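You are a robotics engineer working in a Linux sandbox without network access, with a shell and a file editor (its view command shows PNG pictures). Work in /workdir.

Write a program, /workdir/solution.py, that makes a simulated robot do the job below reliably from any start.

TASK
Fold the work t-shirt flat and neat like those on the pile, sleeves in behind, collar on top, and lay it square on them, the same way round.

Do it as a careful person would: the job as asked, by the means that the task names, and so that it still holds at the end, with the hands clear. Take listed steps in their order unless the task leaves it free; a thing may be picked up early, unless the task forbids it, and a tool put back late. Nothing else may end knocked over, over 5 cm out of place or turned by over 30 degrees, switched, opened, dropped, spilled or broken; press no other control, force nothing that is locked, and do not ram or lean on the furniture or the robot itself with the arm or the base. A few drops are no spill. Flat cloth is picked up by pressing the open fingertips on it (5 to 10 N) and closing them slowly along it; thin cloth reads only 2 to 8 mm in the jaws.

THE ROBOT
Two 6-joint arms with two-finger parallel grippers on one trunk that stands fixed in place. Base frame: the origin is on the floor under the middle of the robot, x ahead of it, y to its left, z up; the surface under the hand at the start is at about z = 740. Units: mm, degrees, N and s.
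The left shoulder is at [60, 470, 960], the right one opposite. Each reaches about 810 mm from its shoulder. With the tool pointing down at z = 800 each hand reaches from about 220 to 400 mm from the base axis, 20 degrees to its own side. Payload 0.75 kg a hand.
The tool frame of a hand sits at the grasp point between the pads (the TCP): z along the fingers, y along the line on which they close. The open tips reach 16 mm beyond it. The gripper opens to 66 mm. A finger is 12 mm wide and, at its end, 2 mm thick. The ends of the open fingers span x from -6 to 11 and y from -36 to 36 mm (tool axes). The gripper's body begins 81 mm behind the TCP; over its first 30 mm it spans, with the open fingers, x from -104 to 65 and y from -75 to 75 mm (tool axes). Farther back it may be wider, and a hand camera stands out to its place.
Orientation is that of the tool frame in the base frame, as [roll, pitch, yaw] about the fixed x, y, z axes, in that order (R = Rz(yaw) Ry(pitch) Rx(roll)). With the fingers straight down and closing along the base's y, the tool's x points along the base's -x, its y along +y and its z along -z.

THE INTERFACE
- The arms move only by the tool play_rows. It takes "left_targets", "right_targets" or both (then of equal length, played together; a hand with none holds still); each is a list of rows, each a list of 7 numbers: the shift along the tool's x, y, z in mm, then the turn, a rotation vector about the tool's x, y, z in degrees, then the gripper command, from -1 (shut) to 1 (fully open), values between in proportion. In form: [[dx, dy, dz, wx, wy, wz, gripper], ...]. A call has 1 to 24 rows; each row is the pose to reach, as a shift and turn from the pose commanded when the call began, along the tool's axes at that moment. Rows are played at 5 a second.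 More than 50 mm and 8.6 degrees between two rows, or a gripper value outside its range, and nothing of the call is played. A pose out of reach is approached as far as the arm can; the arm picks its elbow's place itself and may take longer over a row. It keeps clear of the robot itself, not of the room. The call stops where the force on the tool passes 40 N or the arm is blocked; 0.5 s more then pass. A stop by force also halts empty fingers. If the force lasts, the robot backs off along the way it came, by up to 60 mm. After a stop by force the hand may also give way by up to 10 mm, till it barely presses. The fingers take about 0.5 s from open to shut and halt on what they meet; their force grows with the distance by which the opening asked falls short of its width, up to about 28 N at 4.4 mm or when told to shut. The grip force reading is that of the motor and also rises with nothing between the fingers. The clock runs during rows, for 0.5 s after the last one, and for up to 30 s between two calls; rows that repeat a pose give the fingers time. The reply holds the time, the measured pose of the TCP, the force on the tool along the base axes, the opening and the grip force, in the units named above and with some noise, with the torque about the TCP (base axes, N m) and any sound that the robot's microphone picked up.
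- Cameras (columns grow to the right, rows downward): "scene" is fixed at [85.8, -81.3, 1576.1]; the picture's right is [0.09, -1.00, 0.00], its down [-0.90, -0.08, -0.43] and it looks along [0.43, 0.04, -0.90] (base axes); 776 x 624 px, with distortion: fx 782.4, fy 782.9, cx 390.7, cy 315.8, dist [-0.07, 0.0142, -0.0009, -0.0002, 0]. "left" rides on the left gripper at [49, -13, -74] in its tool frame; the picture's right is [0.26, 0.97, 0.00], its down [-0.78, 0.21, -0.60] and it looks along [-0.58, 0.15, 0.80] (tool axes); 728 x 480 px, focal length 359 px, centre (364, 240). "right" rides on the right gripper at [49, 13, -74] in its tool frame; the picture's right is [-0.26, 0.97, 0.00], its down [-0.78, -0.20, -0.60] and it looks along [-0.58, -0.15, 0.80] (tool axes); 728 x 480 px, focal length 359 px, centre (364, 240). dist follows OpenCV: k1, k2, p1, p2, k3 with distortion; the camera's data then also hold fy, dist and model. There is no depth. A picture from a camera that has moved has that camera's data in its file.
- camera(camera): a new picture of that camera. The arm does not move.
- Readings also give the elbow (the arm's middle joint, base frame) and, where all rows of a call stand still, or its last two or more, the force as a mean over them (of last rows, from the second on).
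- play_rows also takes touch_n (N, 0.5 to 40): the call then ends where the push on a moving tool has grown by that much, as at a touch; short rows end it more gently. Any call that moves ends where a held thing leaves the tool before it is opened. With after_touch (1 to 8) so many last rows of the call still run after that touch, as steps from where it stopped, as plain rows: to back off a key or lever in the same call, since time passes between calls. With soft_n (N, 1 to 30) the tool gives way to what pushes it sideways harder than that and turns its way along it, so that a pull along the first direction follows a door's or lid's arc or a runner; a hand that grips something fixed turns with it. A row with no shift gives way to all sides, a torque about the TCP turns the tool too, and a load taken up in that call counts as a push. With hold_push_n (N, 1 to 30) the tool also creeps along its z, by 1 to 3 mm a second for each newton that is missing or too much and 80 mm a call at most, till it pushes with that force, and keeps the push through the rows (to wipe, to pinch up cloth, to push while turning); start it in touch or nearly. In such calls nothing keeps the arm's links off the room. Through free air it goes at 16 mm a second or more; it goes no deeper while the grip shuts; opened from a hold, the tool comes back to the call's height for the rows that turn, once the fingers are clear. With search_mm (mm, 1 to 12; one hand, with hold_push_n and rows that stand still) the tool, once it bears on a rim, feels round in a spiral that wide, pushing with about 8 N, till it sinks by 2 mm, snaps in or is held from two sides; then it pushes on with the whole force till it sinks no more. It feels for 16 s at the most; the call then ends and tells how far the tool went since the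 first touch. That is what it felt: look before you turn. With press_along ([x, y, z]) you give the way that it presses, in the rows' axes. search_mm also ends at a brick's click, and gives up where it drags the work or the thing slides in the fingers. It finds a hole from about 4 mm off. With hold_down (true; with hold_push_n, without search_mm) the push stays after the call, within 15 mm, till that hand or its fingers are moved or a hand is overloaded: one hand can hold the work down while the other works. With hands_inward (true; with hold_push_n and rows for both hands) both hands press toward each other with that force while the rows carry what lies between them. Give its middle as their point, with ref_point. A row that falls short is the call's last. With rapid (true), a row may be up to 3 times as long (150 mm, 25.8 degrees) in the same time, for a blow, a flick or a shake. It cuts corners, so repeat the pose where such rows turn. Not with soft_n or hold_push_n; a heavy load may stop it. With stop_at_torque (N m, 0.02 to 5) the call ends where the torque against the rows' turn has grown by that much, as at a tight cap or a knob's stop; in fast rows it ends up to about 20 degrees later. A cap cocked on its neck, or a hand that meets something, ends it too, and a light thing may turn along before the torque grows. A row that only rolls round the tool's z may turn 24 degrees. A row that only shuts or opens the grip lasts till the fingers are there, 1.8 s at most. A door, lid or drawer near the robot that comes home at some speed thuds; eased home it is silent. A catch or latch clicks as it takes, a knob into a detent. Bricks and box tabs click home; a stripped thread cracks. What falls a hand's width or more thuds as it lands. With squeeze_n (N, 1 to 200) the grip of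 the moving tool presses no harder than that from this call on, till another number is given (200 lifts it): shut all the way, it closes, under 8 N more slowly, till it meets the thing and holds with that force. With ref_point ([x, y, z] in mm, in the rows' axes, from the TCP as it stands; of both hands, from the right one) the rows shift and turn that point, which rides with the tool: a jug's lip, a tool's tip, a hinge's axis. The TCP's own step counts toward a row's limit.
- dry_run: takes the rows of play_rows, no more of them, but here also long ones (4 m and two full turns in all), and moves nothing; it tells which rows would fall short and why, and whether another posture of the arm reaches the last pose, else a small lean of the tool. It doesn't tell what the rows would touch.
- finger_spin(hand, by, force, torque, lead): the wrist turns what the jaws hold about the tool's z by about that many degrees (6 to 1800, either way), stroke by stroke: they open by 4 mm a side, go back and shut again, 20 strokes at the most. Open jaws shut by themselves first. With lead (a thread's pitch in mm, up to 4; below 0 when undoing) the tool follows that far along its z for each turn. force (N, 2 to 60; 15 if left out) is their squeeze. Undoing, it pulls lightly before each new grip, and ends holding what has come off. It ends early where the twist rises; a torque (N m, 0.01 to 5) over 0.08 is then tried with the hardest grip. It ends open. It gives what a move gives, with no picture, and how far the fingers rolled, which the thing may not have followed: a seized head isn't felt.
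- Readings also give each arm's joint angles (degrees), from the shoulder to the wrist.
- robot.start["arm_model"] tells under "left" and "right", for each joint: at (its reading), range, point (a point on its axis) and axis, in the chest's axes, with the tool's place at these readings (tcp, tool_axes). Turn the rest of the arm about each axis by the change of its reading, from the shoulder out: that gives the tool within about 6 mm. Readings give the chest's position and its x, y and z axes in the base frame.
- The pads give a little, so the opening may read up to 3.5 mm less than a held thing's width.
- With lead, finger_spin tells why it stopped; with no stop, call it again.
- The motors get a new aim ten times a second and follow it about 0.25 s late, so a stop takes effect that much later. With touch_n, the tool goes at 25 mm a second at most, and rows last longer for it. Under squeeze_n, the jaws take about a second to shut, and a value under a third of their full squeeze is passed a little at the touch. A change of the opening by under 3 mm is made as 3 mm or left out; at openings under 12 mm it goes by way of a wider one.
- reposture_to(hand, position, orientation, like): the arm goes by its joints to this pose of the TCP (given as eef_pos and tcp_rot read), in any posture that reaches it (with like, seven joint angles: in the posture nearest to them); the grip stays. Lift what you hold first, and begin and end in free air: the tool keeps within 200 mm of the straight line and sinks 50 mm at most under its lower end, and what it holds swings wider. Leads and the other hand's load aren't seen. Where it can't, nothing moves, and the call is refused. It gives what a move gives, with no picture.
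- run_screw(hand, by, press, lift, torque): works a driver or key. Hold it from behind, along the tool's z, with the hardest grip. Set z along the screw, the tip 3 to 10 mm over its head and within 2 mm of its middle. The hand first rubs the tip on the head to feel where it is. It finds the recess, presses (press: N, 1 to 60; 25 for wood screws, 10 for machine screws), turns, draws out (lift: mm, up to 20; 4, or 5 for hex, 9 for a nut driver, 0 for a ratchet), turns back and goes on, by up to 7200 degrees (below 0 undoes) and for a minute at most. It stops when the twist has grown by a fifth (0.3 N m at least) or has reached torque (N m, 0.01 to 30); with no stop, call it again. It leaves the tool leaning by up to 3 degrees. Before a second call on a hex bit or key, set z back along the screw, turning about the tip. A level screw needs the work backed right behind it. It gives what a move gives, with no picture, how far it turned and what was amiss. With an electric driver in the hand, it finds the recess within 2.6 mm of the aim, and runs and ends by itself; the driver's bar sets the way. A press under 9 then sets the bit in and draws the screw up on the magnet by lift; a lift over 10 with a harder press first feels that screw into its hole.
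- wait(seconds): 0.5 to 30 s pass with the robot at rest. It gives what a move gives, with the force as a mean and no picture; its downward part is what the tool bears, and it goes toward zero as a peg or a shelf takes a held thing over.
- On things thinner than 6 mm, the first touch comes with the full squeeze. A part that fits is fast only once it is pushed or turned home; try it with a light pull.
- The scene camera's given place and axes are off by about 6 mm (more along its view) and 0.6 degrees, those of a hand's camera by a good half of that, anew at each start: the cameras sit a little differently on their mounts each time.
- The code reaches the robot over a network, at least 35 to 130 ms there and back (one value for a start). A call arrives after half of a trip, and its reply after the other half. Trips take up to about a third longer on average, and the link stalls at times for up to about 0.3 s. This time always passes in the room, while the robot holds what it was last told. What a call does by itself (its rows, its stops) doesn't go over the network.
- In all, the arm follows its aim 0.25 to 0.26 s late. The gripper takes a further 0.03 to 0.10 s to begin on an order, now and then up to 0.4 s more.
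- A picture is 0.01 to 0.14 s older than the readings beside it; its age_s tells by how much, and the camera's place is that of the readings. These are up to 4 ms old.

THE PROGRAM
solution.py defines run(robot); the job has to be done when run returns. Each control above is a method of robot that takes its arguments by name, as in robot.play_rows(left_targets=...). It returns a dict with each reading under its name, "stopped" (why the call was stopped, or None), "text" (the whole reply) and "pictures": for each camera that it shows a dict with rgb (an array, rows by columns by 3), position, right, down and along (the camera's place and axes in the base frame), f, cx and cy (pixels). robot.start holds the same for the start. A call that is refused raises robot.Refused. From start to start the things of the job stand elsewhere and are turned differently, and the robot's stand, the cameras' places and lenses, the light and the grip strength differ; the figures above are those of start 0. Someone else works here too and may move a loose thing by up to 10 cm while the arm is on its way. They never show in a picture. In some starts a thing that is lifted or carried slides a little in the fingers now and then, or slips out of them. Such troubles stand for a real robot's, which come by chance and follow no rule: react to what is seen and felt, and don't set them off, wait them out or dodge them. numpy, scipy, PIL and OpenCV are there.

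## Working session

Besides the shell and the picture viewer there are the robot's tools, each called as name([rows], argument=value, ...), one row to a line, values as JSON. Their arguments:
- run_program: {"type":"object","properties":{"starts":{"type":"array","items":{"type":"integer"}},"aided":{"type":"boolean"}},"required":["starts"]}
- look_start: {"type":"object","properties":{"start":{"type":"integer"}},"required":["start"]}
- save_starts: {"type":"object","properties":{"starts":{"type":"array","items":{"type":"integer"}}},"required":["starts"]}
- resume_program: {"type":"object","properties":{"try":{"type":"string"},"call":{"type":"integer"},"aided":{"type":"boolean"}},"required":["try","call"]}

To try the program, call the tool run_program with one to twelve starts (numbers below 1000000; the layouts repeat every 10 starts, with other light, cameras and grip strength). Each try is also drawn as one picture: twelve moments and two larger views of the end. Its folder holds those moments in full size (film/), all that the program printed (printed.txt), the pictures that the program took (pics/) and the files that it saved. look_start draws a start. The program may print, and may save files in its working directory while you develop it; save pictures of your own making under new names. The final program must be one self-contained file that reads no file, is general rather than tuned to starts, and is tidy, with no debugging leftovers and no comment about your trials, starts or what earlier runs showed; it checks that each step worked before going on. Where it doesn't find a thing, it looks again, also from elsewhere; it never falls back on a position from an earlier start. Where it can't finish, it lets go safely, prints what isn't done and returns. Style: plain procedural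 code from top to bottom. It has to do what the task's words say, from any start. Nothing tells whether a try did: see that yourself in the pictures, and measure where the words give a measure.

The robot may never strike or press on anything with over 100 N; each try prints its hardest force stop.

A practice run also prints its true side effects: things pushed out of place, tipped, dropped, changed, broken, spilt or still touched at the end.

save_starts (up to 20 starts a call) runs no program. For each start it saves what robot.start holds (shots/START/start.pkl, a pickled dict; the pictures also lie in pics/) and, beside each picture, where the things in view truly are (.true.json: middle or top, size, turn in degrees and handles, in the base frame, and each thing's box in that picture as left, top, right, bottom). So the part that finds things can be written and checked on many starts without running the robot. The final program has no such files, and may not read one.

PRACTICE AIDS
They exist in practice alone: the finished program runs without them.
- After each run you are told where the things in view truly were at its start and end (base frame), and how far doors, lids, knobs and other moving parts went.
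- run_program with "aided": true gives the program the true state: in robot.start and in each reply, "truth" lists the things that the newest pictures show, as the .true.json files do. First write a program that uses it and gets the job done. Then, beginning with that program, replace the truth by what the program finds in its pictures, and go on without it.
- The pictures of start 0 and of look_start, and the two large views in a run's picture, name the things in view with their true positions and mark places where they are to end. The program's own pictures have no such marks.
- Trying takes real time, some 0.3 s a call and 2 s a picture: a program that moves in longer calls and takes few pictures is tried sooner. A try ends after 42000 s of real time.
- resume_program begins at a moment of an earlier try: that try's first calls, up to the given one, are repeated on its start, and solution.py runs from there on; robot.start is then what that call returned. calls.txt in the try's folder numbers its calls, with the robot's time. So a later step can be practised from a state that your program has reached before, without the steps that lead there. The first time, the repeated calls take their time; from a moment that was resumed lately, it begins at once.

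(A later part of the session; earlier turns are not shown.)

```bash
cd /workdir && ls -la . src tools keep runs | head -120 && wc -l src/*.py
```

```text
.:
total 564
drwxr-xr-x   9 agent agent   4096 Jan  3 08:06 .
drwxr-xr-x  22 root  root    4096 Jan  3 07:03 ..
-rw-r--r--   1 agent agent    653 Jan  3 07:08 exp.py
drwxr-xr-x   4 agent agent   4096 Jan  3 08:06 keep
drwxr-xr-x   2 agent agent   4096 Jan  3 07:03 pics
drwxr-xr-x 103 agent agent   4096 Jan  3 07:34 runs
drwxr-xr-x  22 agent agent   4096 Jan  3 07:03 shots
-rw-r--r--   1 agent agent 516784 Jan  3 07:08 solution.py
drwxr-xr-x   2 agent agent   4096 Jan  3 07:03 src
drwxr-xr-x   3 agent agent   4096 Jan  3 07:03 start0
drwxr-xr-x   2 agent agent   4096 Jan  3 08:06 tools

keep:
total 16
drwxr-xr-x 4 agent agent 4096 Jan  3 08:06 .
drwxr-xr-x 9 agent agent 4096 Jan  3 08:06 ..
drwxr-xr-x 3 agent agent 4096 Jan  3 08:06 046_start36
drwxr-xr-x 3 agent agent 4096 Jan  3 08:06 047_start37

runs:
total 412
drwxr-xr-x 103 agent agent 4096 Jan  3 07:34 .
drwxr-xr-x   9 agent agent 4096 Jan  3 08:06 ..
drwxr-xr-x   2 agent agent 4096 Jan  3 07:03 003_start6
drwxr-xr-x   2 agent agent 4096 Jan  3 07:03 004_start0
drwxr-xr-x   2 agent agent 4096 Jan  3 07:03 004_start1
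drwxr-xr-x   2 agent agent 4096 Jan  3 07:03 004_start3
drwxr-xr-x   2 agent agent 4096 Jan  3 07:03 004_start4
drwxr-xr-x   2 agent agent 4096 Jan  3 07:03 004_start5
drwxr-xr-x   2 agent agent 4096 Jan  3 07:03 004_start6
drwxr-xr-x   2 agent agent 4096 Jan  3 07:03 004_start8
drwxr-xr-x   2 agent agent 4096 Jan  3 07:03 004_start9
drwxr-xr-x   2 agent agent 4096 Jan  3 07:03 005_start6
drwxr-xr-x   2 agent agent 4096 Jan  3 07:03 005_start9
drwxr-xr-x   2 agent agent 4096 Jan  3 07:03 006_start13
drwxr-xr-x   2 agent agent 4096 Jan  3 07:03 006_start16
drwxr-xr-x   2 agent agent 4096 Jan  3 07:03 006_start3
drwxr-xr-x   2 agent agent 4096 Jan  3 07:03 006_start5
drwxr-xr-x   2 agent agent 4096 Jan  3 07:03 006_start6
drwxr-xr-x   2 agent agent 4096 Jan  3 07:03 006_start8
drwxr-xr-x   2 agent agent 4096 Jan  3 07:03 007_start1
drwxr-xr-x   2 agent agent 4096 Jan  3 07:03 007_start13
drwxr-xr-x   2 agent agent 4096 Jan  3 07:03 007_start5
drwxr-xr-x   2 agent agent 4096 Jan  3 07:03 007_start6
drwxr-xr-x   2 agent agent 4096 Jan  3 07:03 007_start7
drwxr-xr-x   2 agent agent 4096 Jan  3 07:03 007_start9
drwxr-xr-x   2 agent agent 4096 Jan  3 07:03 008_start0
drwxr-xr-x   2 agent agent 4096 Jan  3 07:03 008_start9
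drwxr-xr-x   2 agent agent 4096 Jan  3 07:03 009_start0
drwxr-xr-x   2 agent agent 4096 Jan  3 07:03 010_start0
drwxr-xr-x   2 agent agent 4096 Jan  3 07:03 011_start0
drwxr-xr-x   2 agent agent 4096 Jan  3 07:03 012_start0
drwxr-xr-x   2 agent agent 4096 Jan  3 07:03 013_start0
drwxr-xr-x   2 agent agent 4096 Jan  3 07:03 014_start0
drwxr-xr-x   2 agent agent 4096 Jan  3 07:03 015_start0
drwxr-xr-x   2 agent agent 4096 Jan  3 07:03 016_start0
drwxr-xr-x   2 agent agent 4096 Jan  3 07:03 017_start0
drwxr-xr-x   2 agent agent 4096 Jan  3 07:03 018_start0
drwxr-xr-x   2 agent agent 4096 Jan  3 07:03 019_start0
drwxr-xr-x   2 agent agent 4096 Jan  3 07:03 020_start0
drwxr-xr-x   2 agent agent 4096 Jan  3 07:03 021_start0
drwxr-xr-x   2 agent agent 4096 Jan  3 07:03 022_start0
drwxr-xr-x   2 agent agent 4096 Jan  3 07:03 023_start0
drwxr-xr-x   2 agent agent 4096 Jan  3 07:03 024_start0
drwxr-xr-x   2 agent agent 4096 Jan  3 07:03 025_start0
drwxr-xr-x   2 agent agent 4096 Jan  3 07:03 026_start0
drwxr-xr-x   2 agent agent 4096 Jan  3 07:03 027_start0
drwxr-xr-x   2 agent agent 4096 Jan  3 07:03 028_start0
drwxr-xr-x   2 agent agent 4096 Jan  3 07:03 029_start0
drwxr-xr-x   2 agent agent 4096 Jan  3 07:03 030_start0
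drwxr-xr-x   2 agent agent 4096 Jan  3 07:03 031_start0
drwxr-xr-x   2 agent agent 4096 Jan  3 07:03 032_start0
drwxr-xr-x   2 agent agent 4096 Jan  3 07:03 033_start0
drwxr-xr-x   2 agent agent 4096 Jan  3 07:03 034_start8
drwxr-xr-x   2 agent agent 4096 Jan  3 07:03 035_start0
drwxr-xr-x   2 agent agent 4096 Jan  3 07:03 036_start0
drwxr-xr-x   2 agent agent 4096 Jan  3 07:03 037_start0
drwxr-xr-x   2 agent agent 4096 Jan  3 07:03 038_start0
drwxr-xr-x   2 agent agent 4096 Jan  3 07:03 039_start0
drwxr-xr-x   2 agent agent 4096 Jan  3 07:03 040_start0
drwxr-xr-x   2 agent agent 4096 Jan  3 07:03 041_start0
drwxr-xr-x   2 agent agent 4096 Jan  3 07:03 041_start1
drwxr-xr-x   2 agent agent 4096 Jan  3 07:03 041_start2
drwxr-xr-x   2 agent agent 4096 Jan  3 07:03 041_start3
drwxr-xr-x   2 agent agent 4096 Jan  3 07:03 041_start4
drwxr-xr-x   2 agent agent 4096 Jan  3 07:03 041_start5
drwxr-xr-x   2 agent agent 4096 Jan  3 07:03 041_start6
drwxr-xr-x   2 agent agent 4096 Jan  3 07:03 041_start7
drwxr-xr-x   2 agent agent 4096 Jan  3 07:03 041_start8
drwxr-xr-x   2 agent agent 4096 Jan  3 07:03 041_start9
drwxr-xr-x   2 agent agent 4096 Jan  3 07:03 042_start0
drwxr-xr-x   2 agent agent 4096 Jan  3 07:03 042_start4
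drwxr-xr-x   2 agent agent 4096 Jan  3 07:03 043_start10
drwxr-xr-x   2 agent agent 4096 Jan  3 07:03 043_start11
drwxr-xr-x   2 agent agent 4096 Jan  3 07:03 043_start12
drwxr-xr-x   2 agent agent 4096 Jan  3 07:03 043_start13
drwxr-xr-x   2 agent agent 4096 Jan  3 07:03 043_start14
drwxr-xr-x   2 agent agent 4096 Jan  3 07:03 043_start15
drwxr-xr-x   2 agent agent 4096 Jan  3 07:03 043_start16
drwxr-xr-x   2 agent agent 4096 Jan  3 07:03 043_start17
drwxr-xr-x   2 agent agent 4096 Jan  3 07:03 043_start18
drwxr-xr-x   2 agent agent 4096 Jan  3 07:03 043_start19
drwxr-xr-x   2 agent agent 4096 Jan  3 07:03 044_start20
drwxr-xr-x   2 agent agent 4096 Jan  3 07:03 044_start21
drwxr-xr-x   2 agent agent 4096 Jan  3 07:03 044_start22
drwxr-xr-x   2 agent agent 4096 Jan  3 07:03 044_start23
drwxr-xr-x   2 agent agent 4096 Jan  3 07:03 044_start24
drwxr-xr-x   2 agent agent 4096 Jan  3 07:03 044_start25
drwxr-xr-x   2 agent agent 4096 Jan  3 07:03 044_start26
drwxr-xr-x   2 agent agent 4096 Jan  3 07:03 044_start27
drwxr-xr-x   2 agent agent 4096 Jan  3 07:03 044_start28
drwxr-xr-x   2 agent agent 4096 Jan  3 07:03 044_start29
drwxr-xr-x   2 agent agent 4096 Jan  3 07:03 045_start30
drwxr-xr-x   2 agent agent 4096 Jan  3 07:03 045_start31
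drwxr-xr-x   2 agent agent 4096 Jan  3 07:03 045_start32
drwxr-xr-x   2 agent agent 4096 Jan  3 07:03 045_start33
drwxr-xr-x   2 agent agent 4096 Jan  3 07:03 045_start34
   52 src/a_head.py
  207 src/b_motion.py
  140 src/c_vision.py
  194 src/d_find.py
   72 src/e_hands.py
  148 src/f_pile.py
  193 src/g_steps.py
    7 src/z_run.py
 1013 total
```

```bash
cd /workdir && cat src/a_head.py src/b_motion.py src/c_vision.py
```

```text
"""Folds the t-shirt like those on the pile and lays it on them. Units: mm and degrees, base frame."""
import cv2
import numpy as np
from scipy.ndimage import gaussian_filter
from scipy.optimize import least_squares
from scipy.spatial.transform import Rotation

TABLE = 740.0
PILE_TOP = 779.0
SHOULDER = {'left': np.array([60.0, 470, 960]), 'right': np.array([60.0, -470, 960])}
HANDS = ('left', 'right')

state = {}


class Trouble(Exception):
    """A step did not work."""


# ---------------------------------------------------------------- plane geometry

def way(deg):
    return np.array([np.cos(np.radians(deg)), np.sin(np.radians(deg))])


def bearing(v):
    return np.degrees(np.arctan2(v[1], v[0]))


def wrap(deg):
    return (deg + 180) % 360 - 180


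def turned(deg, r):
    r = np.asarray(r, float)
    c, s = np.cos(np.radians(deg)), np.sin(np.radians(deg))
    return np.stack([c * r[..., 0] - s * r[..., 1], s * r[..., 0] + c * r[..., 1]], -1)


def placed(pose, r):
    """Point r of a thing whose pose is (x, y, turn)."""
    return pose[..., :2] + turned(pose[..., 2], r)


def relative(pose, p):
    return turned(-pose[2], np.asarray(p, float) - pose[:2])


def at(xy, z):
    xy = np.asarray(xy, float)
    return np.concatenate([xy, np.broadcast_to(z, xy.shape[:-1])[..., None]], -1)


# ---------------------------------------------------------------- moving the hands
# A hand's aim is [x, y, z, head, lean x, lean y, grip]: the jaws close across the heading, and the
# fingertips lean away from straight down by the lean vector.

TIP = 16.0
HAND_POINTS = np.array([[x, y, z] for x in (-104, 0, 68) for y in (-75, 0, 75) for z in (-81, -96, -111)]
                       + [[-135, 0, -125], [75, 0, -65], [45, 0, -170], [0, 45, -170], [0, -45, -170]], float)


def azimuth(hand, p):
    return bearing(np.asarray(p[:2]) - SHOULDER[hand][:2])


def tool_axes(head, lean):
    turn = Rotation.from_rotvec([lean[1], -lean[0], 0], degrees=True) * Rotation.from_euler('z', head, degrees=True)
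    return turn.as_matrix() * [-1, 1, -1]


def pointing(lean):
    tilt = np.radians(np.hypot(*lean))
    return np.append(np.radians(lean) * np.sinc(tilt / np.pi), -np.cos(tilt))


def reaches(hand, p, lean):
    """Whether the arm's links and joint ranges allow this pose."""
    upper, fore = 305.8, 300.0
    wrist = p - 200 * pointing(lean) - SHOULDER[hand]
    out, span = np.hypot(*wrist[:2]), np.linalg.norm(wrist)
    if not 150 < span < 597 or out < 60:
        return False
    rise = np.arctan2(wrist[2], out) + np.arccos((upper ** 2 + span ** 2 - fore ** 2) / (2 * upper * span))
    forearm = (wrist - upper * np.append(wrist[:2] / out * np.cos(rise), np.sin(rise))) / fore
    return 10.5 < np.degrees(rise) < 170 and forearm @ pointing(lean) > np.cos(np.radians(119))


def clears(p, head, lean):
    """Whether the hand's body stays off the table and off the platform that the arms stand on."""
    body = p + HAND_POINTS @ tool_axes(head, lean).T
    return body[:, 2].min() > TABLE + 15 and ((body[:, 0] > 188) | (body[:, 2] > 848)).all()


def least_lean(hand, p, lean):
    """The lean, with as much added outward as the reach to p needs."""
    out = way(azimuth(hand, p))
    for extra in range(125):
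        if reaches(hand, p, lean + extra * out):
            return lean + extra * out
    raise Trouble(f'the {hand} hand cannot reach {np.round(p)}')


def measured(hand):
    return np.array(state['reply'][hand + '_eef_pos'], float)


def width(hand):
    return state['reply'][hand + '_grip_width']


def aim(hand):
    return state[hand][:3].copy()


def adopt_reading(hand, grip):
    """Takes the measured pose for the aim."""
    p = measured(hand)
    axes = Rotation.from_euler('xyz', state['reply'][hand + '_tcp_rot'], degrees=True).as_matrix()
    z = axes[:, 2]
    lean = way(bearing(z)) * np.degrees(np.arctan2(np.hypot(*z[:2]), -z[2]))
    x = Rotation.from_rotvec([-lean[1], lean[0], 0], degrees=True).apply(-axes[:, 0])
    state[hand] = np.array([*p, azimuth(hand, p) + wrap(bearing(x) - azimuth(hand, p)), *lean, grip])


def goal(p=None, head=None, lean=None, grip=None):
    """A waypoint. What is left out stays; a plain number as lean means away from the shoulder."""
    return p, head, lean, grip


def tips_to(hand, p, head):
    """The waypoint that brings the fingertips to p, as upright as the reach allows."""
    p, lean = np.asarray(p, float), np.zeros(2)
    for _ in range(3):
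        lean = least_lean(hand, p - TIP * pointing(lean), np.zeros(2))
    return goal(p - TIP * pointing(lean), head, lean)


def next_aim(hand, last, waypoint):
    p, head, lean, grip = waypoint
    new = last.copy()
    if p is not None:
        arm = p - SHOULDER[hand]
        new[:3] = SHOULDER[hand] + arm * min(1, 792 / np.linalg.norm(arm))
    out = azimuth(hand, new)
    new[3] = np.clip(last[3] if head is None else head, out - 171, out + 171)
    if lean is not None:
        new[4:6] = lean * way(out) if np.isscalar(lean) else lean
    new[4:6] = least_lean(hand, new[:3], new[4:6])
    if grip is not None:
        new[6] = grip
    return new


def rows_between(starts, ends, step, turn):
    """Equally many aims for each hand, no farther apart than a row may be."""
    count = 1
    while True:
        rows, excess = {}, 0
        for hand in starts:
            rows[hand] = np.linspace(starts[hand], ends[hand], count + 1)
            for row in rows[hand][1:-1]:
                row[4:6] = least_lean(hand, row[:3], row[4:6])
            change = np.diff(rows[hand], axis=0)
            turns = Rotation.from_matrix([tool_axes(row[3], row[4:6]) for row in rows[hand]])
            angle = np.degrees((turns[:-1].inv() * turns[1:]).magnitude().max())
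            limit = turn if change[:, [0, 1, 2, 4, 5]].any() else 23
            excess = max(excess, np.linalg.norm(change[:, :3], axis=1).max() / step,
                         np.abs(change[:, 3]).max() / 30, angle / limit)
        if excess <= 1:
            return {hand: list(rows[hand][1:]) for hand in rows}
        if count > 200:
            raise Trouble('no smooth way to the pose')
        count = max(count + 1, int(count * min(excess, 4)))


def play(rows, rapid):
    targets = {}
    for hand in rows:
        axes = tool_axes(state[hand][3], state[hand][4:6])
        targets[hand + '_targets'] = [
            [*(axes.T @ (row[:3] - aim(hand))).tolist(),
             *Rotation.from_matrix(axes.T @ tool_axes(row[3], row[4:6])).as_rotvec(degrees=True).tolist(),
             float(row[6])] for row in rows[hand]]
    try:
        reply = state['reply'] = state['robot'].play_rows(**targets, rapid=rapid)
    except state['robot'].Refused as refusal:
        raise Trouble(f'a move was refused: {refusal}')
    for hand in rows:
        state[hand] = rows[hand][-1].copy()
    trace_move(rows)  #D
    if reply['stopped'] or 'short by' in reply['text']:
        for hand in rows:
            adopt_reading(hand, state[hand][6])
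        raise Trouble(reply['stopped'] or 'a pose was out of reach')


def move(step=45, rapid=False, **ways):
    """Takes the hands (left=, right=) together through their lists of waypoints."""
    last = {hand: state[hand] for hand in ways}
    rows = {hand: [] for hand in ways}
    for i in range(max(map(len, ways.values()))):
        new = {hand: next_aim(hand, last[hand], ways[hand][i] if i < len(ways[hand]) else goal()) for hand in ways}
        for hand, part in rows_between(last, new, *((85, 17) if rapid else (step, 8))).items():
            rows[hand] += part
        last = new
    for first in range(0, max(map(len, rows.values())), 24):
        play({hand: rows[hand][first:first + 24] for hand in rows}, rapid)


def shift(hands, by):
    move(**{hand: [goal(aim(hand) + by)] for hand in hands})


def upward_force(hand):
    return state['reply'][hand + '_ft_force'][2]


def press(free):
    """Lowers the hands till each pushes some 8 N more than it read in free air. An arm is softer farther out."""
    for _ in range(7):
        ways = {}
        for hand in free:
            missing = 8.5 - (upward_force(hand) - free[hand])
            softness = (np.linalg.norm((aim(hand) - SHOULDER[hand])[:2]) / 560) ** 2
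            if missing < -8 or missing > 3 and measured(hand)[2] - aim(hand)[2] < 22:
                ways[hand] = [goal(aim(hand) - [0, 0, np.sign(missing) * np.clip(abs(missing) * softness, 2.5, 9)])]
        if not ways:
            return
        move(**ways)


def shut(hands):
    """Closes the fingers slowly. The slight rocking keeps a row from waiting on jaws that cloth has halted."""
    poses = {hand: state[hand].copy() for hand in hands}
    for _ in range(5):
        ways = {}
        for hand, pose in poses.items():
            grips = [*np.linspace(min(1, width(hand) / 33 - 1), -1, 7)[1:], -1, -1, -1]
            ways[hand] = [goal(pose[:3] + at(1.2 * (-1) ** i * way(pose[3]), 0), pose[3], pose[4:6], grip)
                          for i, grip in enumerate(grips)]
        try:
            return move(**ways)
        except Trouble as trouble:
            for hand in hands:
                poses[hand][2] += 4 if 'force' in str(trouble) and hand in str(trouble) else 0
    raise Trouble('the fingers did not close')


def check_hold(hands):
    for hand in hands:
        if width(hand) < 0.6:
            raise Trouble(f'the {hand} hand holds no cloth')


def release(hands, up=120):
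    steps = ((1.5, -0.3), (3, 0.3), (12, 0.3), (up, 1))
    move(**{hand: [goal(aim(hand) + [0, 0, rise], grip=grip) for rise, grip in steps] for hand in hands})


# ---------------------------------------------------------------- pictures and the map of the table

CELL = 2.0
MAP_CORNER = np.array([1000.0, 900.0])
MAP_XY = MAP_CORNER - CELL * np.moveaxis(np.mgrid[0:450, 0:900], 0, -1)


def cell_of(xy):
    return (MAP_CORNER - np.asarray(xy, float)) / CELL


def disc(radius):
    return cv2.getStructuringElement(cv2.MORPH_ELLIPSE, (2 * radius + 1, 2 * radius + 1))


def lookup(chart, xy):
    cell = np.clip(np.rint(cell_of(xy)).astype(int), 0, np.array(chart.shape) - 1)
    return chart[cell[..., 0], cell[..., 1]]


def project(view, points):
    d = (points - view['position']) @ view['axes'].T
    x, y = np.moveaxis(d[..., :2] / np.maximum(d[..., 2:], 1), -1, 0)
    k1, k2, p1, p2, k3 = view['dist']
    r2 = np.minimum(x * x + y * y, 3)
    s = 1 + r2 * (k1 + r2 * (k2 + r2 * k3))
    bent = np.stack([x * s + 2 * p1 * x * y + p2 * (r2 + 2 * x * x),
                     y * s + 2 * p2 * x * y + p1 * (r2 + 2 * y * y)], -1)
    return bent * view['focal'] + view['centre']


def sample(view, image, xy, z):
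    """The values of one of a view's images at the points xy of the level z."""
    uv = np.clip(project(view, at(xy, z)), -9, 9999).astype(np.float32)
    return cv2.remap(image, uv[..., 0], uv[..., 1], cv2.INTER_LINEAR)


def corrected(view, change):
    """The view with its camera turned by change[:3] and shifted by change[3:]."""
    turn = Rotation.from_rotvec(change[:3], degrees=True).as_matrix()
    return {**view, 'axes': view['axes'] @ turn.T, 'position': view['position'] + change[3:]}


def read_picture(picture):
    """Camera data, and each pixel's kind: 1 cloth, -1 table, 0 anything else."""
    view = {'position': np.array(picture['position'], float),
            'axes': np.array([picture[k] for k in ('right', 'down', 'along')], float),
            'focal': np.array([picture['f'], picture.get('fy', picture['f'])]),
            'centre': np.array([picture['cx'], picture['cy']]),
            'dist': np.zeros(5) if picture.get('dist') is None else picture['dist']}
    colour = np.log(cv2.GaussianBlur(np.asarray(picture['rgb'], np.float32), (0, 0), 1.0) + 8)
    top = sample(view, colour, MAP_XY[110:380:3, 150:750:3], TABLE).reshape(-1, 3)
    top = top[top.min(1) > 0]
    colour -= np.median(top[top.sum(1) >= np.percentile(top.sum(1), 75)], 0)
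    blue, green = colour[..., 2] - colour[..., 0], colour[..., 1] - colour[..., 0]
    light = colour.mean(2)
    table = (np.abs(blue) < 0.11) & (np.abs(green) < 0.08) & (light > -0.6)
    cloth = cv2.morphologyEx((cv2.GaussianBlur(blue, (0, 0), 1.0) > 0.38).astype(np.uint8), cv2.MORPH_OPEN, disc(2))
    cloth = cv2.dilate(cloth, disc(2)) & (light < -0.45)
    kind = np.where(cloth, 1, np.where((blue < 0.16) & (light > -0.75), -1, 0)).astype(np.float32)
    return {**view, 'grey': light, 'blue': blue, 'table': table, 'kind': kind}


def table_texture(view):
    """The grain of the bare table as seen from above, and where it shows."""
    bare = cv2.morphologyEx(view['table'].astype(np.uint8), cv2.MORPH_CLOSE, np.ones((5, 5)))
    bare = cv2.erode(bare, np.ones((7, 7))).astype(np.float32)
    shown = (sample(view, bare, MAP_XY, TABLE) > 0.99).astype(np.float32)

    def mean(image, size):
        return cv2.GaussianBlur(image * shown, (0, 0), size) / (cv2.GaussianBlur(shown, (0, 0), size) + 1e-3)

    grey = sample(view, view['grey'], MAP_XY, TABLE)
    grain = (mean(grey, 0.8) - mean(grey, 4)) * shown
    return grain / (np.sqrt(mean(grain ** 2, 6)) + 0.004), shown


def match_texture(view, reference, reach, half=14):
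    """Pixels of the view and the points of the table that they show."""
    grain, shown = table_texture(view)
    padded = np.pad(reference, reach + half)
    pairs = []
    for r in range(half, grain.shape[0] - half, half):
        for c in range(half, grain.shape[1] - half, half):
            patch = np.s_[r - half:r + half, c - half:c + half]
            if shown[patch].mean() < 0.8 or reference[r, c] == 0:
                continue
            size = 2 * (reach + half)
            score = cv2.matchTemplate(padded[r:r + size, c:c + size], grain[patch], cv2.TM_CCORR)
            i, j = np.unravel_index(score[1:-1, 1:-1].argmax(), (2 * reach - 1,) * 2)
            peak = np.maximum(score[i:i + 3, j:j + 3] - 0.6 * score[i + 1, j + 1], 0)
            if score[i + 1, j + 1] > 0.22 * 4 * half ** 2:
                shift = np.array([i + peak.sum(1) @ [0, 1, 2] / peak.sum(), j + peak.sum(0) @ [0, 1, 2] / peak.sum()])
                pairs.append([MAP_XY[r, c], MAP_XY[r, c] - CELL * (shift - reach)])
    pairs = np.reshape(pairs, (-1, 2, 2))
    return project(view, at(pairs[:, 0], TABLE)), at(pairs[:, 1], TABLE)


def register(view, reference, change):
    """The change of a hand camera's pose that lays its picture on the reference, from a first guess; or None."""
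    for reach, scale in ((40, 2), (8, 1)):
        pixels, points = match_texture(corrected(view, change), reference, reach)
        if len(points) < 12:
            return None

        def misfit(x):
            return np.r_[(project(corrected(view, x), points) - pixels).ravel(), x[:3] / 8, x[3:] / 12]

        for loss, size in (('soft_l1', 5), ('cauchy', scale)):
            change = least_squares(misfit, change, loss=loss, f_scale=size).x
    good = np.linalg.norm(project(corrected(view, change), points) - pixels, axis=1) < 2.5
    return change if good.sum() >= max(15, len(good) / 2) else None


def take_view(camera):
    """A new picture, or None where a hand's picture cannot be laid on the table's grain."""
    reply = state['robot'].camera(camera=camera)
    trace_picture(camera, reply)  #D
    view = read_picture(reply['pictures'][camera])
    if camera != 'scene':
        guesses = [state['change'][camera]] + [np.array([0, 0, yaw, 0, 0, 0.0]) for yaw in (0, 5, -5)]
        found = next((c for c in (register(view, state['grain'], g) for g in guesses) if c is not None), None)
        if found is None:
            return None
        state['change'][camera] = found
        view = corrected(view, found)
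    state['grain'] = np.where(state['grain'] == 0, table_texture(view)[0], state['grain'])
    return view


def chart_of(views, *levels):
    """The kinds on the map, from the first view that knows; cloth only where it shows at all the levels."""
    chart = np.zeros(MAP_XY.shape[:2], np.float32)
    for view in views:
        kind = np.min([sample(view, view['kind'], MAP_XY, z) for z in levels], axis=0)
        doubt = cv2.dilate(cv2.erode((np.abs(chart) < 0.5).astype(np.uint8), disc(2)), disc(3))
        chart = np.where((doubt > 0) & (np.abs(kind) > np.abs(chart)), kind, chart)
    return chart
```

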